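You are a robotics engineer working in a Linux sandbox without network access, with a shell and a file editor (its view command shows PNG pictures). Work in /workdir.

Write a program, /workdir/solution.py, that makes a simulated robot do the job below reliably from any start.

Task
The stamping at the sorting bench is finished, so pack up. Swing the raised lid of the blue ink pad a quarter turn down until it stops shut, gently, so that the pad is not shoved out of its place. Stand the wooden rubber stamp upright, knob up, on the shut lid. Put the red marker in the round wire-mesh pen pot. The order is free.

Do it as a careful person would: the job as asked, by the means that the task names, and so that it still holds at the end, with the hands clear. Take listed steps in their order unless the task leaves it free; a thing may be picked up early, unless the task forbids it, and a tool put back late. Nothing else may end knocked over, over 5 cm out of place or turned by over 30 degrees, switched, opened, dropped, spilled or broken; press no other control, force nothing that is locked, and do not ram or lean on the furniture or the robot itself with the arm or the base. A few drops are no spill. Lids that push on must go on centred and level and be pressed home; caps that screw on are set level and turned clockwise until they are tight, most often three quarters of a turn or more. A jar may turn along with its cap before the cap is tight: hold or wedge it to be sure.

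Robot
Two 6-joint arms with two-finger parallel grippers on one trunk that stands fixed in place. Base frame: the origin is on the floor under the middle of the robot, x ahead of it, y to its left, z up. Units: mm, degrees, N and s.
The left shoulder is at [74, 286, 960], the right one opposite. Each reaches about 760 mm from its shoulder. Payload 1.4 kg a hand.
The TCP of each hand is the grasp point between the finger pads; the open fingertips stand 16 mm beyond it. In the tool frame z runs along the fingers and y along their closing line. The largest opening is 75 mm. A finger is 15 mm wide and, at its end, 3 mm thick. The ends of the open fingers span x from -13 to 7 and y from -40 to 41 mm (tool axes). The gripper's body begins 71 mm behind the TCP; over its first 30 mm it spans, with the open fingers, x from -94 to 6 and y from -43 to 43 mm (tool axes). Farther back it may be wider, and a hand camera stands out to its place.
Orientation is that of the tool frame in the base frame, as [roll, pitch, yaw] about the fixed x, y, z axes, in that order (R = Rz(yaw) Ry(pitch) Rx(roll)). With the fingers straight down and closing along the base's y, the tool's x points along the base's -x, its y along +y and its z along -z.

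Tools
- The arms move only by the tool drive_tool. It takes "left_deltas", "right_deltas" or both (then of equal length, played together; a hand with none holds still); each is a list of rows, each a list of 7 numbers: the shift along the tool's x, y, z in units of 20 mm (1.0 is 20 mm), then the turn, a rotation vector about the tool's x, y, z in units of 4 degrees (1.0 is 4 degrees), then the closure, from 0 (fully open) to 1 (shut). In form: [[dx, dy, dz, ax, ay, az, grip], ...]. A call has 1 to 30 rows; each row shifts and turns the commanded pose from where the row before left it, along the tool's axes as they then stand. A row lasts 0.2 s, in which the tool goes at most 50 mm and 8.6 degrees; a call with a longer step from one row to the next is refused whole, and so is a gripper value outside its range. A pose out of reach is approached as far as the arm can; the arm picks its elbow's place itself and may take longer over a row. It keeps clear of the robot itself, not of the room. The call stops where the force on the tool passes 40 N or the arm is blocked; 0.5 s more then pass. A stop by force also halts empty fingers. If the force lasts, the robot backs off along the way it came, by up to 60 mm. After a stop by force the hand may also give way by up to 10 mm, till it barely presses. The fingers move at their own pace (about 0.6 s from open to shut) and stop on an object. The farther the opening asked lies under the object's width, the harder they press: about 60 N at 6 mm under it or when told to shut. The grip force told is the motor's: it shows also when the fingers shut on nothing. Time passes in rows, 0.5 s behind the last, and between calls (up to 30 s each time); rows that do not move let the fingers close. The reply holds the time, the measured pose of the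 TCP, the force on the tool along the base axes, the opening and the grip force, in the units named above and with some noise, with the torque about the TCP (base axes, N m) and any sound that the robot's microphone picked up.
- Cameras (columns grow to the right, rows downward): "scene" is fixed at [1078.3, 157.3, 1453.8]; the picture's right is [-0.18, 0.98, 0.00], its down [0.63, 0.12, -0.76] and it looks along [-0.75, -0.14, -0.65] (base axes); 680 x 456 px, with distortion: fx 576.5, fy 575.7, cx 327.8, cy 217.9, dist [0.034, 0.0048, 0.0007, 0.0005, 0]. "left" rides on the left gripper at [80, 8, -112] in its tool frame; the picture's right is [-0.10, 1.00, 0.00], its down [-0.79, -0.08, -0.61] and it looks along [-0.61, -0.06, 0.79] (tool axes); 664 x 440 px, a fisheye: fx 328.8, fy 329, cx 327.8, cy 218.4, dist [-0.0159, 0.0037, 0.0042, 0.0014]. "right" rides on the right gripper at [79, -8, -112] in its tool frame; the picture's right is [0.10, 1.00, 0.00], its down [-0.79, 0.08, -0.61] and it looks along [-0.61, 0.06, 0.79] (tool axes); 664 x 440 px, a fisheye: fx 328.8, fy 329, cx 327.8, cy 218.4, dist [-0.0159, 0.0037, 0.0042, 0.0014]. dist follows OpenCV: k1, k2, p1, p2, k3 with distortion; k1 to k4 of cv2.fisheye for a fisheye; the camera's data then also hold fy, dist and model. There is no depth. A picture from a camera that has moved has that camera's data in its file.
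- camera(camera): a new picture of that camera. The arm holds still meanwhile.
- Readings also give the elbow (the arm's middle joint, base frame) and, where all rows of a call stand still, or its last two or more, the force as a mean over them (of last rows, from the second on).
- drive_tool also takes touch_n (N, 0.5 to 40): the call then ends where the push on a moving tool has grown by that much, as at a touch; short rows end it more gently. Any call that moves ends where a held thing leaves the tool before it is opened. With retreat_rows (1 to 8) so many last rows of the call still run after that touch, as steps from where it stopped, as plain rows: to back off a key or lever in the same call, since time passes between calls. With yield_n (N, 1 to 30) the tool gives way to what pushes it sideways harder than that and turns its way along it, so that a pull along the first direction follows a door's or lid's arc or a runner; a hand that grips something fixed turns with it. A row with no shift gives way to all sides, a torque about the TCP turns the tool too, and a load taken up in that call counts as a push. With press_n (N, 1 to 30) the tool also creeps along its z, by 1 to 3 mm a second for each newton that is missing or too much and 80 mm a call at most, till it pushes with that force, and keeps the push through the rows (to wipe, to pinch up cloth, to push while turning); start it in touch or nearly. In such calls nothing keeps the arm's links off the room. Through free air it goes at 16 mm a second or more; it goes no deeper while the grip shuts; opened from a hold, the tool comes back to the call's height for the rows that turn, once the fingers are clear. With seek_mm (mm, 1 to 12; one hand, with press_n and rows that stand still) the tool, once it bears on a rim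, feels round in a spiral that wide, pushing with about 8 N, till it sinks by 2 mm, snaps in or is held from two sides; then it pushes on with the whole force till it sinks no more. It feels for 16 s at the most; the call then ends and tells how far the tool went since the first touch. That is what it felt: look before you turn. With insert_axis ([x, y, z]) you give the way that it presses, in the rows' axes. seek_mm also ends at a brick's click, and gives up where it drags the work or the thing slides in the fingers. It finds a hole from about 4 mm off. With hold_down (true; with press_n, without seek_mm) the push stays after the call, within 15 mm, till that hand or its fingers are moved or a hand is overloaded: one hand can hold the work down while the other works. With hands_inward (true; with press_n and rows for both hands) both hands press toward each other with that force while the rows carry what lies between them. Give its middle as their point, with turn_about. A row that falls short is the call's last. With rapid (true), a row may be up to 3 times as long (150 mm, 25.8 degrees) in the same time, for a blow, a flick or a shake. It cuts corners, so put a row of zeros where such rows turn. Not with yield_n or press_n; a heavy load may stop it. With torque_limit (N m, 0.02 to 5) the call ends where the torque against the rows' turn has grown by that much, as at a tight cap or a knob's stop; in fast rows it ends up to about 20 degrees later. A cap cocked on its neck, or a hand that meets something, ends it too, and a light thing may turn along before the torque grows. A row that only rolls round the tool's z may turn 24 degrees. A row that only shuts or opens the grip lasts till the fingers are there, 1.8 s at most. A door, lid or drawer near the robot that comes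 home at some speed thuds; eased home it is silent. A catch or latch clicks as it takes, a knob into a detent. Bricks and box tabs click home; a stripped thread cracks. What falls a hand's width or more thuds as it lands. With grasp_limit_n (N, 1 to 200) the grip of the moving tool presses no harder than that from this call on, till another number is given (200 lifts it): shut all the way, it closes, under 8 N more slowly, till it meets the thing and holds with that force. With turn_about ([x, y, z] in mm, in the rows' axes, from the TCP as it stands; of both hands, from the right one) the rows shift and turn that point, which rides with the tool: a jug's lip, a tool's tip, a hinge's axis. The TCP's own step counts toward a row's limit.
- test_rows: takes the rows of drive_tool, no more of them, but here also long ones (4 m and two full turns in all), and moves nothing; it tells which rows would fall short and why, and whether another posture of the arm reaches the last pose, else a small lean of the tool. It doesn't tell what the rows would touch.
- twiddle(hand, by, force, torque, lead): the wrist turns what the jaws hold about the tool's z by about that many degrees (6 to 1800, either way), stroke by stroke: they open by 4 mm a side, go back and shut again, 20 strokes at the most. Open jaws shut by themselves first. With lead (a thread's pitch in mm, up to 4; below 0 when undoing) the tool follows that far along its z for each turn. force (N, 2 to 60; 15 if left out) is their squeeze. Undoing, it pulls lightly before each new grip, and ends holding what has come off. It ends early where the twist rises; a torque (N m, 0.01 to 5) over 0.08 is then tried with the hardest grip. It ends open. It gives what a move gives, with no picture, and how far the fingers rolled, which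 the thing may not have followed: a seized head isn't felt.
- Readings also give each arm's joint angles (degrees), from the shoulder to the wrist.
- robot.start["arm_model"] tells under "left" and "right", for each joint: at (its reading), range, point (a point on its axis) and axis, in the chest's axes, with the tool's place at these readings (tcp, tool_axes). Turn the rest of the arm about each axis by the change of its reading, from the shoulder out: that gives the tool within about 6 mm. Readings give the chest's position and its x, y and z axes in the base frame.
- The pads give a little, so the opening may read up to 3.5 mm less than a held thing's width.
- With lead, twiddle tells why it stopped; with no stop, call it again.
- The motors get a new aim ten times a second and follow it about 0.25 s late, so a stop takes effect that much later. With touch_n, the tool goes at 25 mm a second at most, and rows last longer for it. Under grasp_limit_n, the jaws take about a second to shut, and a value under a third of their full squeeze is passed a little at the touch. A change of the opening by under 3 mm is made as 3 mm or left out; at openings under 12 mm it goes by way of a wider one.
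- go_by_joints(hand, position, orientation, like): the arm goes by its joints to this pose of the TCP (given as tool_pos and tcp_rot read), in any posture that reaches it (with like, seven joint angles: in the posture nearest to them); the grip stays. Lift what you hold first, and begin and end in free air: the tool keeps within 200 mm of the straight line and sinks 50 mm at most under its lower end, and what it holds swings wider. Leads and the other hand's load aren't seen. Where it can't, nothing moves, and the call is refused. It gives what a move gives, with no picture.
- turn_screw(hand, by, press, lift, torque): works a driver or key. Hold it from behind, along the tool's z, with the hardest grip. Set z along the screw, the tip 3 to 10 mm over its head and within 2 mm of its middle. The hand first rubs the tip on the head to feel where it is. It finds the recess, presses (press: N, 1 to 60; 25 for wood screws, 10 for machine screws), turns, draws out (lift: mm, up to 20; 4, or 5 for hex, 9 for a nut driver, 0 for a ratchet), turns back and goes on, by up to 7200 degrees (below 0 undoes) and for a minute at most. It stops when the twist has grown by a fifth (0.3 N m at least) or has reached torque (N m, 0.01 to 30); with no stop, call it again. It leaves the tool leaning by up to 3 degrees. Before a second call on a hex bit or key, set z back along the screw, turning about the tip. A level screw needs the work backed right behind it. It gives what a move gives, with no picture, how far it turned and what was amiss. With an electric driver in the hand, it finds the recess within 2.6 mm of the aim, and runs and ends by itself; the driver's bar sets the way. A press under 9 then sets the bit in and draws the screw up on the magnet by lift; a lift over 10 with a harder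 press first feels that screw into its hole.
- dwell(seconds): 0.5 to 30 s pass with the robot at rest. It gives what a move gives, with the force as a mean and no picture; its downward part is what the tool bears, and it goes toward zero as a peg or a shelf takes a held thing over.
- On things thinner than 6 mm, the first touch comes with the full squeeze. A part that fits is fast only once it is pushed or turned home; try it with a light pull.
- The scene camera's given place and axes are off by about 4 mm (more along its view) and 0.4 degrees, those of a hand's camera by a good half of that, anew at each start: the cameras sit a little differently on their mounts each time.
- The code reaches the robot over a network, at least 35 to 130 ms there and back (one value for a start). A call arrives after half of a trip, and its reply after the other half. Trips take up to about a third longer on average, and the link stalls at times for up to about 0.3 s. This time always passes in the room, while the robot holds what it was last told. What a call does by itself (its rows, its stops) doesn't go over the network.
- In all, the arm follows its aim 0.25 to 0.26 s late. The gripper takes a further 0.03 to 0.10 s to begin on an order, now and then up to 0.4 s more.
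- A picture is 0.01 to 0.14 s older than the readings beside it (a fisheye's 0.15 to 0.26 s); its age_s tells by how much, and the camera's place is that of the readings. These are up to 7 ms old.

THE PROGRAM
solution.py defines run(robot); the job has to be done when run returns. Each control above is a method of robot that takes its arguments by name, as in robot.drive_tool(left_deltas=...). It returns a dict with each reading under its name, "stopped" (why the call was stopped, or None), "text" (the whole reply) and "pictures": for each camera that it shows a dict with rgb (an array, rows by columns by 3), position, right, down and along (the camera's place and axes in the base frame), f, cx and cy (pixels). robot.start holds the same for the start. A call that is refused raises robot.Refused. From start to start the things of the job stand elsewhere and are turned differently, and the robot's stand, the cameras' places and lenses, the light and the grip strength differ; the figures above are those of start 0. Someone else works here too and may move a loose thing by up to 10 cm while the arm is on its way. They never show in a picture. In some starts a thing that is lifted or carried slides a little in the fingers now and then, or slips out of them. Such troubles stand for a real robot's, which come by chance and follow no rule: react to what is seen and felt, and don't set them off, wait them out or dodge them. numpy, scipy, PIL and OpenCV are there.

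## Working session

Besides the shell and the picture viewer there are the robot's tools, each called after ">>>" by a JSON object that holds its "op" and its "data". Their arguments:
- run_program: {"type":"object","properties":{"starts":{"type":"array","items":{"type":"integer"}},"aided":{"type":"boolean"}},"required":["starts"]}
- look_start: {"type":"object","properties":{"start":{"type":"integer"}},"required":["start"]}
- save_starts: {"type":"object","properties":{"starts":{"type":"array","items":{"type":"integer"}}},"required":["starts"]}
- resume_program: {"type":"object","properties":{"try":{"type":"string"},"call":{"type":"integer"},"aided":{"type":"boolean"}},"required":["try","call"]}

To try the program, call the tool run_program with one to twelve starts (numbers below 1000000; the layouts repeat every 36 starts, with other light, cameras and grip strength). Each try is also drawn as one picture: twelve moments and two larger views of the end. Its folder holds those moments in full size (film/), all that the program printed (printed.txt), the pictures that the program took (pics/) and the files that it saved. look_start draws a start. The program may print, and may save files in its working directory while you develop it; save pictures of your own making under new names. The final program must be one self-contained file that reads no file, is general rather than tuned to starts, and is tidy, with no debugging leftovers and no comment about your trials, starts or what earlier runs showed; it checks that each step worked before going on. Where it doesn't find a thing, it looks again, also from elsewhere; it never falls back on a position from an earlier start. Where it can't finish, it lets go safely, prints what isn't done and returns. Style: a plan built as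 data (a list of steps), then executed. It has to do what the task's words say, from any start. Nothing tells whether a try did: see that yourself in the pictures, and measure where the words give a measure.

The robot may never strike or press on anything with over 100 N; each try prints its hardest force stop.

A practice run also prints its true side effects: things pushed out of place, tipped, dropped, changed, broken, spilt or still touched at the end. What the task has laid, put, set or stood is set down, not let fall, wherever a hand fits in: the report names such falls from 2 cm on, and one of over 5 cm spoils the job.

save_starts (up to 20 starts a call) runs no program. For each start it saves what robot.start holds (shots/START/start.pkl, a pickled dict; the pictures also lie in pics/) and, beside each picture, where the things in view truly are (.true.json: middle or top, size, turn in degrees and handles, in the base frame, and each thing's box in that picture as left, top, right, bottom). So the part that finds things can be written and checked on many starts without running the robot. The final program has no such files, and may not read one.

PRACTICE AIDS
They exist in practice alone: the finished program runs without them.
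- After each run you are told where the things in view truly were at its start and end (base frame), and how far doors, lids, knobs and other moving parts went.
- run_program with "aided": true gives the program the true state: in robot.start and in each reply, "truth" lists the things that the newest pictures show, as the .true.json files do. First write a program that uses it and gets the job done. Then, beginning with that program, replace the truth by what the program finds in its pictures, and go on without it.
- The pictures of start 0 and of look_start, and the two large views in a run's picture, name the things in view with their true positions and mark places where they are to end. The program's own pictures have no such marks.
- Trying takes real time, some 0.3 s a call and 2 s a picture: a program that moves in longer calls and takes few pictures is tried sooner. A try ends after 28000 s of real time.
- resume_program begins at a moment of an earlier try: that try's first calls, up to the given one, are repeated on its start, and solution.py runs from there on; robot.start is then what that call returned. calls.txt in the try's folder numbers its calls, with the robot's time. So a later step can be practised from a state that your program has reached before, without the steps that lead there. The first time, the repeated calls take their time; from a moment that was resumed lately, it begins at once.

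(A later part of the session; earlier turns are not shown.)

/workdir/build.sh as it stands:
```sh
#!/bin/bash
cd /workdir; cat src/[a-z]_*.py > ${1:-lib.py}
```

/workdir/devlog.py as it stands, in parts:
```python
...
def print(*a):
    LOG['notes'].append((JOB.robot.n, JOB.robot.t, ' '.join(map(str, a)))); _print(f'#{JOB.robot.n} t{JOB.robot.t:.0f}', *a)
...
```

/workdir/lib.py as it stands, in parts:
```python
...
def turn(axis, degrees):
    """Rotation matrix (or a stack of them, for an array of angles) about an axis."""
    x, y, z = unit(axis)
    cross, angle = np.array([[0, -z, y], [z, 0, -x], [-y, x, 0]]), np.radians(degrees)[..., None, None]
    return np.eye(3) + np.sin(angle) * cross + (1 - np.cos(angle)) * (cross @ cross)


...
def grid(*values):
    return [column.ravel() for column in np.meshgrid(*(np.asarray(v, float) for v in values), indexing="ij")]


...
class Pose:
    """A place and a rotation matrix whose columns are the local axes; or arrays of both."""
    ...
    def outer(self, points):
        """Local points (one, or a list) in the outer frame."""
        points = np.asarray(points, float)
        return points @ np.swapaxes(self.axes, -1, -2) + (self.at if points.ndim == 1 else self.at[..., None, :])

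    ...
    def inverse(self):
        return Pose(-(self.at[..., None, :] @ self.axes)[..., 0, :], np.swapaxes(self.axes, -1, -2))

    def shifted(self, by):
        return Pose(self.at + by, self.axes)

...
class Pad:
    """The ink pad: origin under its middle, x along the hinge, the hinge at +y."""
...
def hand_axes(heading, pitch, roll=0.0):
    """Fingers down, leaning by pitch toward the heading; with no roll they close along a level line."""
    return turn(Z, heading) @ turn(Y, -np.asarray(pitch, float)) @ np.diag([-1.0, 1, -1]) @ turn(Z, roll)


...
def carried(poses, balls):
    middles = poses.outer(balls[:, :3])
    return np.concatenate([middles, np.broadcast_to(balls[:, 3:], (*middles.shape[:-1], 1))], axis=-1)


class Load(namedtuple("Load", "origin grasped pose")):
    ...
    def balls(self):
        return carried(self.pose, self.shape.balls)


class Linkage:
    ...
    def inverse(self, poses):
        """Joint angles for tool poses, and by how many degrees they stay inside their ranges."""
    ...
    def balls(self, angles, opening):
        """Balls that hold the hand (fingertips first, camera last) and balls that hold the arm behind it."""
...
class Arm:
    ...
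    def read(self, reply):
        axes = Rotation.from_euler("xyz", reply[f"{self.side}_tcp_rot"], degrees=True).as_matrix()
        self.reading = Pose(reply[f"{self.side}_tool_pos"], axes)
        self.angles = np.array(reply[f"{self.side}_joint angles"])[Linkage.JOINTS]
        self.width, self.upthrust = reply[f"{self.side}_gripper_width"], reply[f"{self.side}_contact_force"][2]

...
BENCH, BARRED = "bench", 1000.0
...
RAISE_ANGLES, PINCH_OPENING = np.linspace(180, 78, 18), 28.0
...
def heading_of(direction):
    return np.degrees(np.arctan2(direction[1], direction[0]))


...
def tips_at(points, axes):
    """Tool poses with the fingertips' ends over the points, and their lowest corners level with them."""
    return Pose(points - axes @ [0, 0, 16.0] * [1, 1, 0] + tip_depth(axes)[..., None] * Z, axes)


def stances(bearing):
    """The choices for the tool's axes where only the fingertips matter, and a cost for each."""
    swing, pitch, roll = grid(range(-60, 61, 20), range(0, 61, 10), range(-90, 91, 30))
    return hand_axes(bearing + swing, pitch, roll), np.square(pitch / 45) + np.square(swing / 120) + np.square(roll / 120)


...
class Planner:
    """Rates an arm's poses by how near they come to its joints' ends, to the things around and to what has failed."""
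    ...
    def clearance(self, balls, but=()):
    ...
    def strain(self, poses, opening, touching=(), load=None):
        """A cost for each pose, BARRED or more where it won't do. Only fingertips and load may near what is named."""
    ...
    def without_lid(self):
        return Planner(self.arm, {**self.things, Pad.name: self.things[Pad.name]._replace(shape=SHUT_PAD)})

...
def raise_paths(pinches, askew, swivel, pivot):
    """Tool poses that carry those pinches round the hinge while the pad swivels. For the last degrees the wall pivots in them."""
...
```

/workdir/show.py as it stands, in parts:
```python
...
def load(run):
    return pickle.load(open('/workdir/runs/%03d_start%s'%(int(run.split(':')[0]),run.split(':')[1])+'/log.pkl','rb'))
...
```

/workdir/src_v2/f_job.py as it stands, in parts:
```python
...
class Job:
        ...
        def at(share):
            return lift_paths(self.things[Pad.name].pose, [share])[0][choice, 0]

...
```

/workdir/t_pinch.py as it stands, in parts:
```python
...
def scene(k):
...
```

>>> {"op": "run_program", "data": {"starts": [11,19,2,21,0,14], "aided": true}}

```text
start 11: the program ran to its end; ended at 115 s after 63 calls; force stops 0; side effects: ink pad was pushed out of place; picture: runs/052_start11/film.png
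truly, at the start (base frame, mm): ink pad lid middle [472.0, -87.0, 764.0], turned to 85.0 degrees (shut 0.0, open 180.0); rubber stamp middle [451.0, -308.0, 759.0], turned 70.0 degrees; ink pad middle [494.0, -119.0, 726.0], turned 34.0 degrees; red marker middle [565.0, 55.0, 727.0], turned -90.0 degrees; pen pot middle [415.0, 285.0, 769.0], turned -61.0 degrees
truly, at the end (base frame, mm): ink pad lid middle [516.0, -117.0, 723.0], turned to 180.0 degrees (shut 0.0, open 180.0); rubber stamp middle [451.0, -308.0, 759.0], turned 70.0 degrees; ink pad middle [569.0, -167.0, 726.0], turned 47.0 degrees; red marker middle [565.0, 55.0, 727.0], turned -90.0 degrees; pen pot middle [415.0, 285.0, 769.0], turned -61.0 degrees
truly, parts that move: ink pad lid turns from 0 (shut) to 180 (open) degrees: 85 at the start, 85 to 180 on the way, 180 at the end
right wall [0, 106, 8] z [0.6, 0.0, -0.8] swivel 0 pivot 24 askew 0.0 h -0.8 
  pinch0: lid180 pad[1,0,0] yaw1 w2.3 lag[10,1,4]
  120: lid123 pad[-7,1,-1] yaw2 w2.3 lag[1,0,2]
  102: lid112 pad[-4,-2,-1] yaw2 w2.7 lag[1,2,10]
  90: lid117 pad[-1,-22,-1] yaw4 w2.7 lag[2,1,7]
  78: lid119 pad[2,-39,-1] yaw6 w2.7 lag[2,2,7]
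  open: lid180 pad[3,-38,-1] yaw6 w16.0 lag[2,2,7]
  back: lid180 pad[3,-38,-1] yaw6 w16.0 lag[-1,2,-4]
24 # 9 lid 180.0 pad [  7. -37.] 5.0
#49 t103 setback: the ink pad has been moved
36 # 42 lid 180.0 pad [ 23. -47.] 8.0

start 19: the program ran to its end; ended at 159 s after 95 calls; force stops 0; side effects: ink pad was pushed out of place; picture: runs/052_start19/film.png
truly, at the start (base frame, mm): ink pad lid middle [500.0, -94.0, 764.0], turned to 85.0 degrees (shut 0.0, open 180.0); rubber stamp middle [351.0, -317.0, 759.0], turned 153.0 degrees; ink pad middle [500.0, -133.0, 726.0], turned 0.0 degrees; red marker middle [515.0, 55.0, 727.0], turned -90.0 degrees; pen pot middle [347.0, 146.0, 769.0], turned 17.0 degrees; marker cap middle [581.0, 55.0, 727.0], turned -90.0 degrees
truly, at the end (base frame, mm): ink pad lid middle [494.0, -119.0, 723.0], turned to 180.0 degrees (shut 0.0, open 180.0); rubber stamp middle [351.0, -317.0, 759.0], turned 153.0 degrees; ink pad middle [501.0, -192.0, 726.0], turned 5.0 degrees; red marker middle [515.0, 55.0, 727.0], turned -90.0 degrees; pen pot middle [347.0, 146.0, 769.0], turned 17.0 degrees
truly, parts that move: ink pad lid turns from 0 (shut) to 180 (open) degrees: 85 at the start, 85 to 180 on the way, 180 at the end
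right wall [0, 106, 7] z [0.4, 0.0, -0.9] swivel 0 pivot 24 askew 0.0 h 0.4 
  pinch0: lid180 pad[1,-5,0] yaw0 w2.5 lag[4,3,4]
  120: lid124 pad[-1,-6,3] yaw1 w2.5 lag[1,1,4]
  102: lid104 pad[0,-9,-1] yaw3 w2.3 lag[2,1,6]
  90: lid99 pad[-2,-15,-1] yaw3 w2.5 lag[1,4,5]
  78: lid86 pad[-2,-15,-1] yaw3 w3.1 lag[1,2,8]
  open: lid86 pad[-2,-15,-1] yaw3 w16.0 lag[0,3,6]
  back: lid86 pad[-2,-15,-1] yaw3 w16.0 lag[0,1,-6]
24 # 9 lid 86.1 pad [  0. -15.] 3.0
right wall [0, 106, 6] z [0.3, 0.0, -1.0] swivel 0 pivot 36 askew 0.0 h -0.2 
  pinch0: lid180 pad[1,-3,0] yaw2 w2.5 lag[2,2,4]
  120: lid124 pad[1,-3,3] yaw2 w2.5 lag[2,1,4]
  102: lid115 pad[-4,-18,-1] yaw2 w2.3 lag[-1,2,3]
  90: lid114 pad[-3,-31,-1] yaw2 w2.5 lag[0,2,2]
  78: lid115 pad[-4,-47,-1] yaw2 w2.3 lag[-1,3,2]
  open: lid180 pad[-4,-46,-1] yaw2 w15.7 lag[-1,3,3]
  back: lid180 pad[-4,-46,-1] yaw2 w15.7 lag[-5,2,-9]
36 # 45 lid 180.0 pad [ -1. -46.] 2.0

start 2: the program ran to its end; ended at 150 s after 91 calls; force stops 0; side effects: ink pad was pushed out of place; picture: runs/052_start2/film.png
truly, at the start (base frame, mm): ink pad lid middle [618.0, -80.0, 764.0], turned to 85.0 degrees (shut 0.0, open 180.0); rubber stamp middle [430.0, -339.0, 759.0], turned -74.0 degrees; ink pad middle [601.0, -45.0, 726.0], turned -154.0 degrees; red marker middle [565.0, 55.0, 727.0], turned -90.0 degrees; pen pot middle [436.0, 207.0, 769.0], turned -167.0 degrees
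truly, at the end (base frame, mm): ink pad lid middle [602.0, -48.0, 723.0], turned to 180.0 degrees (shut 0.0, open 180.0); rubber stamp middle [430.0, -339.0, 759.0], turned -74.0 degrees; ink pad middle [570.0, 18.0, 726.0], turned -154.0 degrees; red marker middle [564.0, 78.0, 727.0], turned -85.0 degrees; pen pot middle [436.0, 207.0, 769.0], turned -167.0 degrees
truly, parts that move: ink pad lid turns from 0 (shut) to 180 (open) degrees: 85 at the start, 85 to 180 on the way, 180 at the end
right wall [34, 106, 7] z [-0.5, 0.0, -0.9] swivel 0 pivot 24 askew 0.0 h 3.3 
  pinch0: lid180 pad[-2,-4,0] yaw-2 w2.4 lag[-6,2,5]
  120: lid121 pad[6,-5,1] yaw-1 w2.4 lag[-1,1,2]
  102: lid103 pad[4,-6,0] yaw0 w2.4 lag[-3,2,7]
  90: lid102 pad[5,-19,-1] yaw0 w2.4 lag[-1,3,5]
  78: lid101 pad[4,-33,-1] yaw-1 w2.4 lag[-2,2,6]
  open: lid180 pad[5,-32,-1] yaw-1 w16.4 lag[-2,3,7]
  back: lid180 pad[5,-32,-1] yaw-1 w16.4 lag[-1,3,-2]
24 # 11 lid 180.0 pad [  2. -33.] 0.0
right wall [34, 106, 7] z [-0.5, 0.0, -0.9] swivel 0 pivot 36 askew 0.0 h -0.3 
  pinch0: lid180 pad[-2,-1,0] yaw-2 w2.4 lag[-6,-1,4]
  120: lid119 pad[5,3,1] yaw-2 w2.6 lag[-1,0,0]
  102: lid112 pad[1,-9,-1] yaw-2 w2.4 lag[-3,2,3]
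  90: lid111 pad[3,-23,0] yaw-2 w2.4 lag[-2,2,3]
  78: lid111 pad[1,-38,-1] yaw-2 w2.4 lag[-3,1,3]
  open: lid180 pad[1,-38,-1] yaw-2 w16.4 lag[-3,1,3]
  back: lid180 pad[1,-38,-1] yaw-2 w16.4 lag[2,3,-11]
36 # 41 lid 180.0 pad [ -2. -38.] 0.0

start 21: the program ran to its end; ended at 139 s after 90 calls; force stops 0; side effects: ink pad was pushed out of place; picture: runs/052_start21/film.png
truly, at the start (base frame, mm): ink pad lid middle [560.0, -74.0, 764.0], turned to 85.0 degrees (shut 0.0, open 180.0); rubber stamp middle [536.0, -239.0, 759.0], turned -96.0 degrees; ink pad middle [584.0, -43.0, 726.0], turned 142.0 degrees; red marker middle [565.0, 55.0, 727.0], turned -90.0 degrees; pen pot middle [476.0, 330.0, 769.0], turned -85.0 degrees; marker cap middle [631.0, 55.0, 727.0], turned -90.0 degrees
truly, at the end (base frame, mm): ink pad lid middle [572.0, -54.0, 723.0], turned to 180.0 degrees (shut 0.0, open 180.0); rubber stamp middle [536.0, -239.0, 759.0], turned -96.0 degrees; ink pad middle [626.0, -4.0, 726.0], turned 133.0 degrees; red marker middle [565.0, 66.0, 727.0], turned -87.0 degrees; pen pot middle [476.0, 330.0, 769.0], turned -85.0 degrees
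truly, parts that move: ink pad lid turns from 0 (shut) to 180 (open) degrees: 85 at the start, 85 to 180 on the way, 180 at the end
left wall [34, 106, 8] z [-0.6, 0.0, -0.8] swivel 0 pivot 24 askew 0.0 h 0.7 
  pinch0: lid180 pad[-4,2,0] yaw-2 w2.7 lag[-8,0,5]
  120: lid120 pad[3,6,-1] yaw-4 w2.7 lag[1,1,2]
  102: lid107 pad[0,5,-1] yaw-5 w2.3 lag[-3,3,10]
  90: lid103 pad[1,-7,-1] yaw-5 w2.3 lag[-3,2,9]
  78: lid103 pad[0,-19,-1] yaw-5 w2.3 lag[-3,3,10]
  open: lid180 pad[-1,-18,-1] yaw-6 w16.3 lag[-3,4,12]
  back: lid180 pad[-1,-18,-1] yaw-6 w16.3 lag[-1,1,-3]
24 # 9 lid 180.0 pad [ -2. -19.] -5.0
left wall [34, 106, 9] z [-0.7, 0.0, -0.7] swivel 0 pivot 36 askew 0.0 h 0.9 
  pinch0: lid180 pad[-4,-2,0] yaw-2 w2.3 lag[-8,1,4]
  120: lid120 pad[4,4,-1] yaw-3 w2.3 lag[1,2,2]
  102: lid116 pad[1,-11,-1] yaw-4 w2.3 lag[-1,2,7]
  90: lid116 pad[-1,-24,-1] yaw-4 w2.3 lag[-2,3,6]
  78: lid116 pad[-2,-39,-1] yaw-5 w2.3 lag[-3,2,8]
  open: lid180 pad[-2,-38,-1] yaw-5 w16.3 lag[-2,2,6]
  back: lid180 pad[-2,-38,-1] yaw-5 w16.3 lag[0,2,-9]
36 # 40 lid 180.0 pad [ -3. -39.] -4.0

start 0: the program ran to its end; ended at 27 s after 15 calls; force stops 0; side effects: none; picture: runs/052_start0/film.png
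truly, at the start (base frame, mm): ink pad lid middle [424.0, -157.0, 764.0], turned to 85.0 degrees (shut 0.0, open 180.0); rubber stamp middle [567.0, -231.0, 759.0], turned 124.0 degrees; ink pad middle [463.0, -162.0, 726.0], turned 83.0 degrees; red marker middle [565.0, 55.0, 727.0], turned -90.0 degrees; pen pot middle [427.0, 309.0, 769.0], turned -148.0 degrees
truly, at the end (base frame, mm): ink pad lid middle [390.0, -153.0, 723.0], turned to 180.0 degrees (shut 0.0, open 180.0); rubber stamp middle [567.0, -231.0, 759.0], turned 124.0 degrees; ink pad middle [462.0, -162.0, 726.0], turned 83.0 degrees; red marker middle [565.0, 55.0, 727.0], turned -90.0 degrees; pen pot middle [427.0, 309.0, 769.0], turned -148.0 degrees
truly, parts that move: ink pad lid turns from 0 (shut) to 180 (open) degrees: 85 at the start, 85 to 180 on the way, 180 at the end
#9 t26 setback: there is no free way to reach the flat lid
24 # 9 lid 180.0 pad [0. 0.] 0.0
#11 t26 setback: there is no free way to reach the flat lid
36 # 11 lid 180.0 pad [0. 0.] 0.0

start 14: the program ran to its end; ended at 137 s after 94 calls; force stops 0; side effects: ink pad was pushed out of place; picture: runs/052_start14/film.png
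truly, at the start (base frame, mm): ink pad lid middle [537.0, -284.0, 764.0], turned to 85.0 degrees (shut 0.0, open 180.0); rubber stamp middle [377.0, -172.0, 759.0], turned 3.0 degrees; ink pad middle [538.0, -245.0, 726.0], turned 179.0 degrees; red marker middle [515.0, 55.0, 727.0], turned -90.0 degrees; pen pot middle [356.0, 122.0, 769.0], turned -130.0 degrees
truly, at the end (base frame, mm): ink pad lid middle [539.0, -258.0, 723.0], turned to 180.0 degrees (shut 0.0, open 180.0); rubber stamp middle [377.0, -172.0, 759.0], turned 3.0 degrees; ink pad middle [541.0, -185.0, 726.0], turned 179.0 degrees; red marker middle [515.0, 55.0, 727.0], turned -90.0 degrees; pen pot middle [356.0, 122.0, 769.0], turned -130.0 degrees
truly, parts that move: ink pad lid turns from 0 (shut) to 180 (open) degrees: 85 at the start, 85 to 180 on the way, 180 at the end; large catalogue cover turns from 0 (shut) to 178 (open) degrees: -0 at the start, -0 to -0 on the way, -0 at the end
right wall [0, 106, 9] z [-0.7, 0.0, -0.7] swivel 0 pivot 24 askew 0.0 h -5.0 
  pinch0: lid180 pad[0,0,0] yaw0 w2.6 lag[-6,1,4]
  120: lid120 pad[10,5,1] yaw0 w2.3 lag[1,0,1]
  102: lid102 pad[8,3,-1] yaw1 w2.3 lag[0,2,5]
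  90: lid101 pad[9,-11,-1] yaw1 w2.3 lag[0,1,4]
  78: lid101 pad[6,-25,-1] yaw1 w2.3 lag[-2,2,6]
  open: lid180 pad[6,-24,-1] yaw1 w16.4 lag[-2,1,4]
  back: lid180 pad[6,-24,-1] yaw1 w16.4 lag[-1,2,-6]
24 # 9 lid 180.0 pad [  5. -24.] 1.0
right wall [34, 106, 6] z [-0.3, 0.0, -0.9] swivel 0 pivot 36 askew 0.0 h -3.6 
  pinch0: lid180 pad[-1,0,0] yaw0 w2.3 lag[-3,0,4]
  120: lid118 pad[-1,4,1] yaw-1 w2.5 lag[0,0,0]
  102: lid112 pad[-5,-8,0] yaw-2 w2.5 lag[-1,2,3]
  90: lid111 pad[-5,-22,0] yaw-1 w2.5 lag[-1,2,2]
  78: lid111 pad[-4,-37,0] yaw-1 w2.6 lag[-1,1,3]
  open: lid180 pad[-5,-37,-1] yaw-1 w15.6 lag[-1,0,3]
  back: lid180 pad[-5,-37,-1] yaw-1 w15.6 lag[-3,2,6]
36 # 44 lid 180.0 pad [ -8. -37.] -1.0
```

```bash
cd /workdir; ./build.sh; cat t_plan.py | head -40; cat > t_pinch6.py <<'EOF'
from t_pinch import *
import lib
def pinches(kind):
    if kind=='far':
        x, flip, pitch = grid([-34, 0, 34], [0, 180], range(-35, 51, 5))
        return tips_at(np.outer(x, X) + [0, 106, 4], hand_axes(flip, pitch)), np.square(pitch / 35) + abs(x) / 50
    x, y, flip, pitch = grid([-53.5, 53.5], [62, 84], [90, 270], range(-45, 51, 5))
    return tips_at(np.column_stack([x, y, 4+0*x]), hand_axes(flip, pitch)), np.square(pitch / 45)
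def raising(self, kind, pivot, end, swivels):
    lib.RAISE_ANGLES = np.linspace(180, end, 18)
    pad, around, touching = self.things[Pad.name].pose, self.without_lid(), (Pad.name, BENCH)
    P, cost = pinches(kind)
    firsts = pad @ P
    cost += around.strain(firsts, PINCH_OPENING, touching) + self.strain(firsts.shifted(40 * Z), PINCH_OPENING)
    able, plans = cost < BARRED, [np.inf]
    for swivel in swivels if able.any() else ():
        paths = raise_paths(P[able], 0*cost[able], swivel, pivot)
        total = cost[able] + around.strain(pad @ paths[2::3], 0, touching).max(0) + np.square(swivel / 9)
        plans.append(total.min())
    return min(plans)
S0=(0,); S1=(0,12,-12); S2=(0,12,-12,24,-24)
SETS=[('far',8,82,S0),('far',8,82,S1),('far',8,82,S2),('side',0,82,S0),('side',0,82,S1),('side',0,82,S2),('far',8,82,(45,-45)),('side',0,82,(45,-45))]
def two(k):
    s=scene(k)
    if not s: return
    W,A=s; p=W[Pad.name].pose
    r=[min(raising(Planner(a,W),*S) for a in A) for S in SETS]
    return r,f'{k} {p.at[:2].round()} {heading_of(p.axes[:,1]):.0f} {np.minimum(r,999).round().astype(int).tolist()}'
if __name__=='__main__':
    R=[]
    with mp.Pool(2) as p:
        for s in p.imap(two,eval(sys.argv[1])):
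            if s:
                R.append(s[0])
                if min(s[0][1],s[0][4])>900: print(s[1],flush=True)
    R=np.array(R)<900; print(len(R),R.mean(0).round(2),[(R[:,i]|R[:,i+3]).mean().round(2) for i in range(3)], R.any(1).mean())
EOF
export OMP_NUM_THREADS=1 OPENBLAS_NUM_THREADS=1; time python t_pinch6.py "range(108)"
```

```text
from dev import *
import multiprocessing as mp
class FakeRobot:
    def __init__(s,i): s.start=pickle.load(open(f'shots/{i}/start.pkl','rb'))
def world(i):
    T=truth(i); return Things({s.name:Sighting(s,true_pose(T,s)) for s in [OPEN_PAD,STAMP,MARKER,POT]})
def desc(a,p):
    q,sl=a.linkage.inverse(p); return f"{q.round().astype(int).tolist()} tilt {np.degrees(np.arccos(-p.axes[2,2])):.0f}".replace(', ',',')
def one(i):
    r=FakeRobot(i); W=world(i); s=f'{i}: '; t0=time.time()
    A=[Arm(r,h) for h in ('left','right')]
    s+='push '+' '.join(f'{Planner(a,W).push()[0]:.1f}' for a in A)
    W[Pad.name]=W[Pad.name]._replace(shape=SHUT_PAD)
    for E in (MARKER_TO_POT,STAMP_TO_LID):
        P=[(*Planner(a,W).carry(E),a) for a in A]
        s+=' | '+E.name[-6:]+' '+' '.join(f'{p[0]:.1f}' for p in P)
        c,g,a=min(P,key=lambda p:p[0]); G=E.grasps(W[E.name].pose)[0][g]; h=G.inverse()@W[E.name].pose
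        c,k=Planner(a,W).set_down(E,Load(W[E.name],h,h)); goals,_,gc=E.goals(W)
        s+=f' {desc(a,G)} > {desc(a,goals[k]@h.inverse())} gc{gc[k]:.1f}'
        if E is MARKER_TO_POT: del W[E.name]; W[Pot.name]=W[Pot.name]._replace(shape=FULL_POT)
    return s+f' {time.time()-t0:.1f}s'
if __name__=='__main__':
    with mp.Pool(2) as p:
        for s in p.imap(one,eval(sys.argv[1])): print(s,flush=True)
0 [ 533. -110.] 158 [999, 999, 999, 999, 999, 999, 999, 999]
5 [584. -42.] -164 [999, 999, 999, 999, 999, 999, 999, 999]
7 [363. -74.] 2 [999, 999, 999, 999, 999, 999, 999, 999]
11 [ 490. -194.] 127 [999, 999, 999, 999, 999, 999, 999, 31]
13 [ 218. -368.] -114 [999, 999, 999, 999, 999, 22, 999, 38]
16 [585. -58.] -126 [999, 999, 999, 999, 999, 999, 29, 999]
18 [ 346. -164.] -4 [999, 999, 999, 999, 999, 999, 999, 999]
23 [ 465. -182.] 11 [999, 999, 999, 999, 999, 999, 999, 999]
26 [440.  -5.] -89 [999, 999, 999, 999, 999, 999, 999, 999]
27 [ 587. -182.] 147 [999, 999, 18, 999, 999, 999, 30, 34]
29 [ 555. -250.] -152 [999, 999, 999, 999, 999, 999, 39, 999]
31 [ 480. -209.] -30 [999, 999, 29, 999, 999, 999, 42, 999]
35 [479. -95.] 92 [999, 999, 15, 999, 999, 999, 27, 999]
36 [ 540. -112.] 168 [999, 999, 999, 999, 999, 999, 34, 999]
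41 [599. -36.] -158 [999, 999, 999, 999, 999, 999, 999, 999]
52 [587. -63.] -132 [999, 999, 999, 999, 999, 999, 30, 999]
53 [ 546. -172.] -168 [999, 999, 999, 999, 999, 999, 39, 999]
54 [ 360. -142.] -10 [999, 999, 999, 999, 999, 999, 999, 999]
59 [ 467. -162.] -12 [999, 999, 999, 999, 999, 999, 36, 999]
65 [ 555. -251.] -157 [999, 999, 999, 999, 999, 999, 40, 999]
66 [ 594. -173.] 51 [999, 999, 999, 999, 999, 999, 999, 999]
70 [373.  29.] -101 [999, 999, 999, 999, 999, 999, 999, 999]
71 [469. -92.] 87 [999, 999, 12, 999, 999, 999, 26, 999]
72 [ 512. -137.] 165 [999, 999, 999, 999, 999, 999, 33, 999]
75 [501. -58.] 167 [999, 999, 999, 999, 999, 999, 33, 999]
77 [595. -37.] -164 [999, 999, 999, 999, 999, 999, 999, 999]
79 [376. -86.] -8 [999, 999, 999, 999, 999, 999, 999, 999]
80 [ 531. -263.] 55 [999, 999, 16, 999, 999, 999, 32, 999]
83 [ 509. -174.] 128 [999, 999, 999, 999, 999, 999, 999, 30]
88 [567. -52.] -137 [999, 999, 999, 999, 999, 999, 34, 999]
90 [ 348. -160.] 4 [999, 999, 999, 999, 999, 999, 999, 999]
95 [ 456. -185.] 9 [999, 999, 999, 999, 999, 999, 999, 999]
105 [425. -54.] -110 [999, 999, 999, 999, 999, 999, 31, 27]
106 [388.   5.] -111 [999, 999, 999, 999, 999, 999, 999, 999]
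93 [0.35 0.54 0.59 0.14 0.25 0.3  0.56 0.35] [np.float64(0.4), np.float64(0.63), np.float64(0.7)] 0.8387096774193549
real	0m12.032s
user	0m22.441s
sys	0m0.439s
```

```bash
cd /workdir; grep -n "def lift" -A32 src_v3/e_plan.py | head -90; grep -n "def hold_pose" -A8 src_v3/e_plan.py; python -c "
import pickle;s=pickle.load(open('shots/0/start.pkl','rb'));print(s['arm_model']['right']['range'],s['arm_model']['right']['at'])"; grep -n "def handover" -A40 edit2.py edit1.py | cut -c1-220 | head -70
```

```text
160:    def lift(self, holder):
161-        """The cost of the best way to raise a flat lid, the tool's axes for it, and those of the arm that holds the pad."""
162-        pad, linkage = self.things[Pad.name], self.arm.linkage
163-        axes, cost = stances(heading_of(pad.place - self.arm.base))
164-        paths, overhang = lift_path(pad.pose, axes[:, None], Pad.WIDTH)[:, ::8], nose(axes, -pad.pose.axes[:, 1])[1]
165-        cost += self.without_lid().strain(paths, 0, (Pad.name, BENCH)).max(1) + 40 * np.square(overhang) + BARRED * (overhang > 0.6)
166-        plans = [(np.inf, None, None)]
167-        for i in np.argsort(cost)[:24:4]:
168-            if cost[i] < BARRED:
169-                swept = np.concatenate(linkage.balls(linkage.inverse(paths[i])[0], 0), axis=1).reshape(-1, 4)
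170-                hold_cost, hold_axes = Planner(holder, {**self.things, Pad.name: pad._replace(shape=OPEN_PAD)}, swept).hold()
171-                plans.append((cost[i] + hold_cost, axes[i], hold_axes))
172-        return min(plans, key=lambda plan: plan[0])
173-
174-    def set_down(self, errand, load, as_held=False):
175-        """The cost and the number of the best of an errand's goals for a load, or of those that need little turning."""
176-        goals, entries, cost = errand.goals(self.things)
177-        hands = goals @ load.pose.inverse()
178-        cost = cost + BARRED * (hands.axes[:, 2, 2] > -np.cos(np.radians(errand.lean)))
179-        if as_held:
180-            turns = angle_between(hands, self.arm.pose)
181-            cost = cost + np.square(turns / 20) + BARRED * (turns > 40)
182-        cost = cost + self.strain(entries @ load.pose.inverse(), errand.free, (errand.target,), load)
183-        able = cost < BARRED
184-        if able.any():
185-            cost[able] += self.strain(hands[able], errand.free, (errand.target, BENCH), load)
186-            cost[able] += self.strain(hands[able].backed(45), errand.free, (errand.name,)) / 2
187-            cost[able] += angle_between(goals[able], load.origin.pose) / 120
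188-        return cost.min(), cost.argmin()
189-
190-    def carry(self, errand):
191-        """The cost of the best way to run an errand, and the number of its grasp."""
192-        thing = self.things[errand.name]
--
225:def lift_path(pad, axes, radius):
226-    """Tool poses that take that corner round the hinge, from the far wall of a flat lid."""
227-    corners = round_hinge(pad, Pad.HINGE_Z, radius, LIFT_ANGLES)
228-    return Pose(corners - nose(axes, -pad.axes[:, 1])[0] * [1, 1, 0] + tip_depth(axes)[..., None] * Z, axes)
229-
230-
231-def hold_pose(pad, axes):
232-    return tips_at(pad.outer([0, -16, Pad.FELT_Z]), axes)
233-
234-
235-# The choices for taking a thing: tool poses and a cost for each.
236-
237-def stamp_grasps(stamp):
238-    """Round the knob and square to the stem, a little deep; no deeper than the bench lets the fingertips go."""
239-    heading, pitch = grid(range(0, 360, 15), range(-30, 61, 10))
240-    axes, knob = hand_axes(heading, pitch), stamp.outer(Stamp.KNOB)
241-    at = knob + 4 * axes[:, :, 2] + 7 * axes[:, :, 0]
242-    at[:, 2] = np.maximum(at[:, 2], BENCH_Z + 1 + tip_depth(axes))
243-    skew = abs(axes[:, :, 1] @ stamp.axes[:, 2])
244-    return Pose(at, axes), np.square(pitch / 45) + (pitch < 0) + 40 * np.square(skew) + BARRED * (skew > 0.25)
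245-
246-
247-def marker_grasps(marker):
248-    """Across the barrel near either end, with the fingertips on the bench."""
249-    along, pitch, flip = grid([24, 34, 44, 78, 112], np.arange(-40, 41, 5), [0, 180])
250-    axes = hand_axes(heading_of(marker.axes[:, 2]) + flip, pitch)
251-    at = marker.outer(np.outer(along, Z)) - 11 * axes[:, :, 2]
252-    at[:, 2] = BENCH_Z + tip_depth(axes)
253-    return Pose(at, axes), np.square(pitch / 45) + np.minimum(abs(along - 34) / 30, 1)
254-
255-
256-# The choices for setting it down: its poses there, those from which it is lowered, and a cost for each.
257-
231:def hold_pose(pad, axes):
232-    return tips_at(pad.outer([0, -16, Pad.FELT_Z]), axes)
233-
234-
235-# The choices for taking a thing: tool poses and a cost for each.
236-
237-def stamp_grasps(stamp):
238-    """Round the knob and square to the stem, a little deep; no deeper than the bench lets the fingertips go."""
239-    heading, pitch = grid(range(0, 360, 15), range(-30, 61, 10))
[[-148.0, 173.0], [-88.0, 118.0], [0.0, 0.0], [2.0, 175.0], [-88.0, 88.0], [2.0, 178.0], [-118.0, 118.0]] [11.6, 7.36, 0.0, 90.1, 82.5, 89.67, 11.63]
edit2.py:4:("    def handover(self, pusher):", '''    def raising(self):
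edit2.py-5-        """The cost of the best way to stand a flat lid up, and its tool poses in the pad's frame."""
edit2.py-6-        pad, around = self.things[Pad.name].pose, self.with_lid(0)
edit2.py-7-        pinches, cost = lid_pinches()
edit2.py-8-        cost += around.strain(pad @ pinches, PINCH_OPENING, (Pad.name, BENCH)) + self.strain((pad @ pinches).shifted(40 * Z), PINCH_OPENING)
edit2.py-9-        pinches, cost, plans = pinches[cost < BARRED], cost[cost < BARRED], [(np.inf, None)]
edit2.py-10-        for swivel, slip in product(SWIVELS, SLIPS):
edit2.py-11-            paths = raise_paths(pinches, swivel, slip)
edit2.py-12-            total = cost + around.strain(pad @ paths[2::3], PINCH_OPENING, (Pad.name, BENCH)).max(0) + np.square(swivel / 9) + slip / 4
edit2.py-13-            lean = np.degrees(np.arcsin(-pinches.axes[:, 1, 2])) + slip
edit2.py-14-            total += BARRED * (slip > 12) * ((abs(pinches.axes[:, 0, 1]) < 0.9) | (lean > np.where(pinches.axes[:, 1, 0] > 0, 70, 36)))
edit2.py-15-            plans += [(total.min(), paths[:, total.argmin()], swivel, slip)] if len(total) else []
edit2.py-16-        return min(plans, key=lambda plan: plan[0])
edit2.py-17-
edit2.py:18:    def handover(self, pusher):'''),
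edit2.py-19-("def lid_pinches():", '''SWIVELS, SLIPS = (0, 12, -12, 24, -24), (6, 12, 18, 24, 30)
edit2.py-20-def raise_paths(pinches, swivel, slip):
edit2.py-21-    held = np.maximum(RAISE_ANGLES, RAISE_ANGLES[-1] + slip)
edit2.py-22-    pads = Pose(np.zeros(3), turn(Z, swivel * (180 - held) / (180 - held[-1])))
edit2.py-23-    axes = (with_the_lid(pads, held)[:, None] @ pinches).axes
edit2.py-24-    return Pose(with_the_lid(pads, RAISE_ANGLES).outer(pinches.outer(16 * Z)) - 16 * axes[..., 2], axes)
edit2.py-25-
edit2.py-26-
edit2.py-27-def lid_pinches():'''))
edit2.py-28-sub('d_arm.py',
edit2.py-29-("    def drive(self, aims, openings=None):", "    def drive(self, aims, openings=None, **options):"),
edit2.py-30-('''np.array(rows).tolist()})''', '''np.array(rows).tolist()}, **options)'''),
edit2.py-31-("    def grip(self, opening, rows):", "    def grip(self, opening, rows, **options):"),
edit2.py-32-("[1:], opening])", "[1:], opening], **options)"))
--
edit1.py:22:    def handover(self, pusher):
edit1.py-23-        """The best way for this hand to tilt a flat lid up and for the other to take it over:
edit1.py-24-        its cost, the pinch, the lid's angle then, the other tool's axes and the angle at which its push starts."""
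edit1.py-25-        pad, linkage, plans = self.things[Pad.name].pose, self.arm.linkage, [(np.inf,)]
edit1.py-26-        pinches, cost = lid_pinches()
edit1.py-27-        paths = with_the_lid(pad, range(180, HANDOVER_ANGLES[-1] - 1, -10))[:, None] @ pinches
edit1.py-28-        cost = cost + self.strain(paths[0].shifted(40 * Z), PINCH_OPENING)
edit1.py-29-        costs = cost + np.maximum.accumulate(self.with_lid(0).strain(paths, PINCH_OPENING, (Pad.name, BENCH)))
edit1.py-30-        axes, push_cost = Planner(pusher, self.things).pushes(PUSH_START, 0)
edit1.py-31-        axes, push_cost = axes[push_cost < BARRED], push_cost[push_cost < BARRED]
edit1.py-32-        for angle in HANDOVER_ANGLES:
edit1.py-33-            held, cost = paths[(180 - angle) // 10], costs[(180 - angle) // 10]
edit1.py-34-            cost = cost + self.with_lid(angle).strain(held.backed(35), PINCH_OPENING, (Pad.name,)) / 2
edit1.py-35-            slant = np.maximum(angle - 90 + np.degrees(np.arctan(overhang(pad, axes))), 0)
edit1.py-36-            starts = angle + 24 + 0.4 * slant
edit1.py-37-            first = tips_at(round_hinge(pad, Pad.TOP, PUSH_RADIUS, starts), axes)
edit1.py-38-            for i in np.argsort(cost)[:20:4]:
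edit1.py-39-                if cost[i] < BARRED and len(axes):
edit1.py-40-                    beside = Planner(pusher, self.things).with_lid(0, np.vstack(linkage.balls(linkage.inverse(held[i])[0], PINCH_OPENING)))
edit1.py-41-                    total = cost[i] + push_cost + np.square(slant / 14) + BARRED * (slant > 45)
edit1.py-42-                    total += np.maximum(beside.strain(first, 0, (Pad.name,)), beside.strain(first.shifted(25 * pad.axes[:, 1]), 0, (Pad.name,)))
edit1.py-43-                    plans.append((total.min(), pinches[i], angle, axes[total.argmin()], starts[total.argmin()]))
edit1.py-44-        return min(plans, key=lambda plan: plan[0])
edit1.py-45-
edit1.py-46-'''),
edit1.py-47-(("def nose(axes, ahead):", "# The choices for taking a thing"), '''def overhang(pad, axes):
edit1.py-48-    """The slope at which the fingers' leading flank hangs over toward the pad's front."""
edit1.py-49-    flanks = FLANKS @ np.swapaxes(axes, -1, -2)
edit1.py-50-    return np.max(flanks @ -pad.axes[:, 1] / np.maximum(flanks[..., 2], 1), axis=-1)
edit1.py-51-
edit1.py-52-
edit1.py-53-def with_the_lid(pad, angles):
edit1.py-54-    """The frame that rides with the lid, at these angles. While the lid lies flat, it is the pad's own."""
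edit1.py-55-    hinge = Pose([0, Pad.HALF_WIDTH, Pad.HINGE_Z])
edit1.py-56-    return pad @ hinge @ Pose(np.zeros(3), turn(X, 180 - np.asarray(angles, float))) @ hinge.inverse()
edit1.py-57-
edit1.py-58-
edit1.py-59-def lid_pinches():
edit1.py-60-    """Tool poses in that frame with the fingertips astride one of the lid's low walls, and a cost for each."""
edit1.py-61-    walls = np.array([(-53, 84, 90), (53, 84, 90), (-34, 106, 0), (0, 106, 0), (34, 106, 0)])
```

```bash
cd /workdir; cat > t_pinch7.py <<'EOF'
from t_pinch6 import *
def twohand(self, other, kind, pivots):
    lib.RAISE_ANGLES = np.linspace(180, 80, 18)
    pad, around, touching, linkage = self.things[Pad.name].pose, self.without_lid(), (Pad.name, BENCH), self.arm.linkage
    P, cost = pinches(kind)
    firsts = pad @ P
    cost += around.strain(firsts, PINCH_OPENING, touching) + self.strain(firsts.shifted(40 * Z), PINCH_OPENING)
    able, plans = cost < BARRED, [(np.inf,)]
    if not able.any(): return 2000
    axes, c = stances(heading_of(pad.at - other.base))
    stops = tips_at(pad.outer([[-40,-44,0],[0,-44,0],[40,-44,0]])[:, None], axes); c = c + Planner(other, self.things).strain(stops, 0, touching)
    stops, c = stops[c < BARRED], c[c < BARRED]
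    if not len(c): return 3000
    best = 4000
    for pivot in pivots:
        paths = pad @ raise_paths(P[able], 0*cost[able], 0, pivot)
        total = cost[able] + around.strain(paths[2::3], 0, touching).max(0)
        for i in np.argsort(total)[:16:2]:
            if total[i] < BARRED:
                swept = np.concatenate(linkage.balls(linkage.inverse(paths[::8, i])[0], 0), axis=1).reshape(-1, 4)
                k = np.argsort(c)[:600:3]
                best = min(best, total[i] + (c[k] + Planner(other, self.things, swept).strain(stops[k], 0, touching)).min())
    return best
def two(k):
    s=scene(k)
    if not s: return
    W,A=s; p=W[Pad.name].pose
    r=[min(raising(Planner(a,W),*S) for a in A) for S in (SETS[1],SETS[4])]
    r+=[min(twohand(Planner(a,W),b,*S) for a,b in (A,A[::-1])) for S in (('side',(99,70,40)),('far',(40,)))]
    return r,f'{k} {p.at[:2].round()} {heading_of(p.axes[:,1]):.0f} {np.minimum(r,9999).round().astype(int).tolist()}'
if __name__=='__main__':
    R=[]
    with mp.Pool(2) as p:
        for s in p.imap(two,eval(sys.argv[1])):
            if s:
                R.append(s[0])
                if s[0][2]>900: print(s[1],flush=True)
    R=np.array(R)<900; print(len(R),R.mean(0).round(2),[R[:,i].any(1).mean().round(2) for i in ([0,2],[0,3],[0,1,2],[0,1,2,3])])
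EOF
export OMP_NUM_THREADS=1 OPENBLAS_NUM_THREADS=1; time python t_pinch7.py "range(72)"
```

```text
20 [ 231. -469.] 45 [1053, 9, 2000, 2000]
24 [ 556. -187.] 87 [6, 1083, 1064, 1035]
56 [ 230. -465.] 61 [2025, 18, 2000, 2000]
62 [0.55 0.23 0.95 0.45] [np.float64(0.97), np.float64(0.71), np.float64(1.0), np.float64(1.0)]
real	0m26.337s
user	0m48.468s
sys	0m1.243s
```

```bash
cd /workdir; python - <<'EOF'
s=open('t_pinch7.py').read()
s=s.replace("""        for i in np.argsort(total)[:16:2]:""","""        if kind=='side':
            lean = np.degrees(np.arcsin(-P.axes[able, 1, 2])) + pivot
            total += BARRED * (lean > np.where(P.axes[able, 1, 0] > 0, 60, 28) + 8*(P.at[able,1]+16*P.axes[able,1,2] < 70))
        for i in np.argsort(total)[:16:2]:""").replace("('side',(99,70,40)),('far',(40,))","('side',(99,84,72,60,48,36,24)),('far',(40,)),('far',(55,))").replace("[0,1,2,3])","[0,1,2,3],[0,2,3],[2,3],[0,1,2,4])").replace("if s[0][2]>900","if min(s[0][:3])>900")
open('t_pinch7.py','w').write(s)
EOF
export OMP_NUM_THREADS=1 OPENBLAS_NUM_THREADS=1; time python t_pinch7.py "range(72)"
```

```text
0 [ 533. -110.] 158 [2393, 2115, 4000, 4000, 11]
5 [584. -42.] -164 [2024, 2413, 4000, 4000, 4000]
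7 [363. -74.] 2 [2020, 2030, 4000, 4, 4]
11 [ 490. -194.] 127 [1023, 1026, 4000, 1040, 1029]
13 [ 218. -368.] -114 [2622, 1071, 1019, 1022, 13]
16 [585. -58.] -126 [1025, 2428, 2000, 1027, 1027]
18 [ 346. -164.] -4 [1039, 1060, 4000, 7, 4]
23 [ 465. -182.] 11 [9999, 2072, 4000, 2000, 2000]
26 [440.  -5.] -89 [1043, 2034, 4000, 4000, 1031]
27 [ 587. -182.] 147 [2014, 2167, 3000, 2000, 2000]
29 [ 555. -250.] -152 [2048, 2207, 2000, 4000, 4000]
31 [ 480. -209.] -30 [2026, 2055, 2000, 14, 13]
36 [ 540. -112.] 168 [2114, 2191, 4000, 4000, 4000]
41 [599. -36.] -158 [2016, 2347, 4000, 4000, 4000]
52 [587. -63.] -132 [1026, 2476, 2000, 33, 1028]
53 [ 546. -172.] -168 [2047, 2320, 4000, 4000, 4000]
54 [ 360. -142.] -10 [2015, 1055, 4000, 5, 5]
59 [ 467. -162.] -12 [2029, 2060, 4000, 10, 8]
65 [ 555. -251.] -157 [2062, 2231, 2000, 4000, 4000]
66 [ 594. -173.] 51 [9999, 2058, 2000, 2000, 2000]
62 [0.55 0.23 0.24 0.45 0.52] [np.float64(0.65), np.float64(0.71), np.float64(0.68), np.float64(0.77), np.float64(0.74), np.float64(0.53), np.float64(0.79)]
real	0m20.234s
user	0m37.955s
sys	0m0.749s
```

```bash
cd /workdir; cat > t_pinch8.py <<'EOF'
from t_pinch6 import *
PB=np.array([[x,y,8,10] for x,y in [(-47,-28),(0,-28),(47,-28),(-47,28),(47,28),(-47,0),(47,0)]],float)
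def raising2(self, kind, pivot, end, swivels):
    lib.RAISE_ANGLES = np.linspace(180, end, 18)
    pad, around, touching = self.things[Pad.name].pose, self.without_lid(), (Pad.name, BENCH)
    P, cost = pinches(kind)
    firsts = pad @ P
    cost += around.strain(firsts, PINCH_OPENING, touching) + self.strain(firsts.shifted(40 * Z), PINCH_OPENING)
    able, plans = cost < BARRED, [(np.inf,0)]
    free = Planner(self.arm, {n:t for n,t in self.things.items() if n!=Pad.name}); free.among_things, free.uncluttered = self.among_things, self.uncluttered
    for swivel in swivels if able.any() else ():
        paths = raise_paths(P[able], 0*cost[able], swivel, pivot)
        sw = carried(pad @ Pose(np.zeros(3), turn(Z, np.linspace(0, swivel, 6))), PB)
        total = cost[able] + free.strain(pad @ paths[2::3], 0, touching).max(0) + np.square(swivel / 12) + BARRED*(free.clearance(sw, (BENCH,))[1:].min()<3)*(swivel!=0)
        plans.append((total.min(), swivel))
    return min(plans)
def two(k):
    s=scene(k)
    if not s: return
    W,A=s; p=W[Pad.name].pose
    r=[min(raising2(Planner(a,W),kind,pv,82,range(-m,m+1,12)) for a in A) for kind,pv in (('far',8),('side',0)) for m in (12,48,96,144)]
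    return [x[0] for x in r],f'{k} {p.at[:2].round()} {heading_of(p.axes[:,1]):.0f} {[int(x[1]) if x[0]<900 else None for x in r]}'
if __name__=='__main__':
    R=[]
    with mp.Pool(2) as p:
        for s in p.imap(two,eval(sys.argv[1])):
            if s:
                R.append(s[0])
                if s[0][0]>900: print(s[1],flush=True)
    R=np.array(R)<900; print(len(R),R.mean(0).round(2),[(R[:,i]|R[:,i+4]).mean().round(2) for i in range(4)])
EOF
export OMP_NUM_THREADS=1 OPENBLAS_NUM_THREADS=1; time python t_pinch8.py "range(108)"
```

```text
0 [ 533. -110.] 158 [None, None, -60, -60, None, None, -60, -60]
5 [584. -42.] -164 [None, None, 60, 60, None, None, None, None]
7 [363. -74.] 2 [None, None, None, None, None, None, None, None]
11 [ 490. -194.] 127 [None, None, None, None, None, -36, -36, -36]
13 [ 218. -368.] -114 [None, None, None, None, None, 24, 24, 24]
15 [ 314. -298.] -88 [None, None, None, None, 12, 12, 12, 12]
16 [585. -58.] -126 [None, 36, 36, 36, None, None, None, None]
18 [ 346. -164.] -4 [None, None, -60, -60, None, None, None, None]
20 [ 231. -469.] 45 [None, None, None, None, -12, -24, -24, -24]
23 [ 465. -182.] 11 [None, None, None, None, None, None, None, None]
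26 [440.  -5.] -89 [None, None, None, None, None, None, None, None]
27 [ 587. -182.] 147 [None, -24, -24, -24, None, -48, -48, -48]
29 [ 555. -250.] -152 [None, 48, 48, 48, None, None, 60, 60]
31 [ 480. -209.] -30 [None, -36, -36, -36, None, None, None, None]
35 [479. -95.] 92 [None, -36, -36, -36, None, None, -72, -72]
36 [ 540. -112.] 168 [None, 48, 48, 48, None, None, -72, -72]
41 [599. -36.] -158 [None, None, 60, 60, None, None, None, None]
49 [ 280. -403.] -126 [None, None, None, None, 12, 12, 12, 12]
51 [ 334. -316.] -96 [None, None, None, None, 12, 24, 24, 24]
52 [587. -63.] -132 [None, 36, 36, 36, None, None, None, None]
53 [ 546. -172.] -168 [None, 48, 48, 48, None, None, -84, -84]
54 [ 360. -142.] -10 [None, None, None, None, None, None, None, None]
56 [ 230. -465.] 61 [None, None, None, None, 0, -24, -24, -24]
59 [ 467. -162.] -12 [None, -48, -48, -48, None, None, None, None]
65 [ 555. -251.] -157 [None, 48, 48, 48, None, None, 72, 72]
66 [ 594. -173.] 51 [None, None, None, None, None, None, None, None]
70 [373.  29.] -101 [None, None, None, None, None, None, 84, 84]
71 [469. -92.] 87 [None, -24, -24, -24, None, None, -60, -60]
72 [ 512. -137.] 165 [None, 48, 48, 48, None, None, -60, -60]
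75 [501. -58.] 167 [None, 48, 48, 48, None, None, None, 132]
77 [595. -37.] -164 [None, None, 60, 60, None, None, None, None]
79 [376. -86.] -8 [None, None, -60, -60, None, None, None, None]
80 [ 531. -263.] 55 [None, 24, 24, 24, None, None, None, None]
83 [ 509. -174.] 128 [None, None, None, None, None, -36, -36, -36]
85 [ 295. -442.] -124 [None, None, None, None, 12, 36, 36, 36]
87 [ 315. -306.] -90 [None, None, None, None, 12, 24, 24, 24]
88 [567. -52.] -137 [None, 48, 48, 48, None, None, None, None]
90 [ 348. -160.] 4 [None, None, -60, -60, None, None, None, None]
91 [ 466. -218.] 100 [None, None, -60, -60, -12, -12, -12, -12]
92 [ 255. -487.] 54 [None, None, None, None, -12, -24, -24, -24]
95 [ 456. -185.] 9 [None, None, -72, -72, None, None, None, None]
105 [425. -54.] -110 [None, None, None, None, None, None, None, None]
106 [388.   5.] -111 [None, None, None, None, None, None, 84, 84]
93 [0.54 0.7  0.8  0.8  0.25 0.37 0.54 0.55] [np.float64(0.63), np.float64(0.83), np.float64(0.94), np.float64(0.94)]
real	0m38.509s
user	1m14.381s
sys	0m0.886s
```

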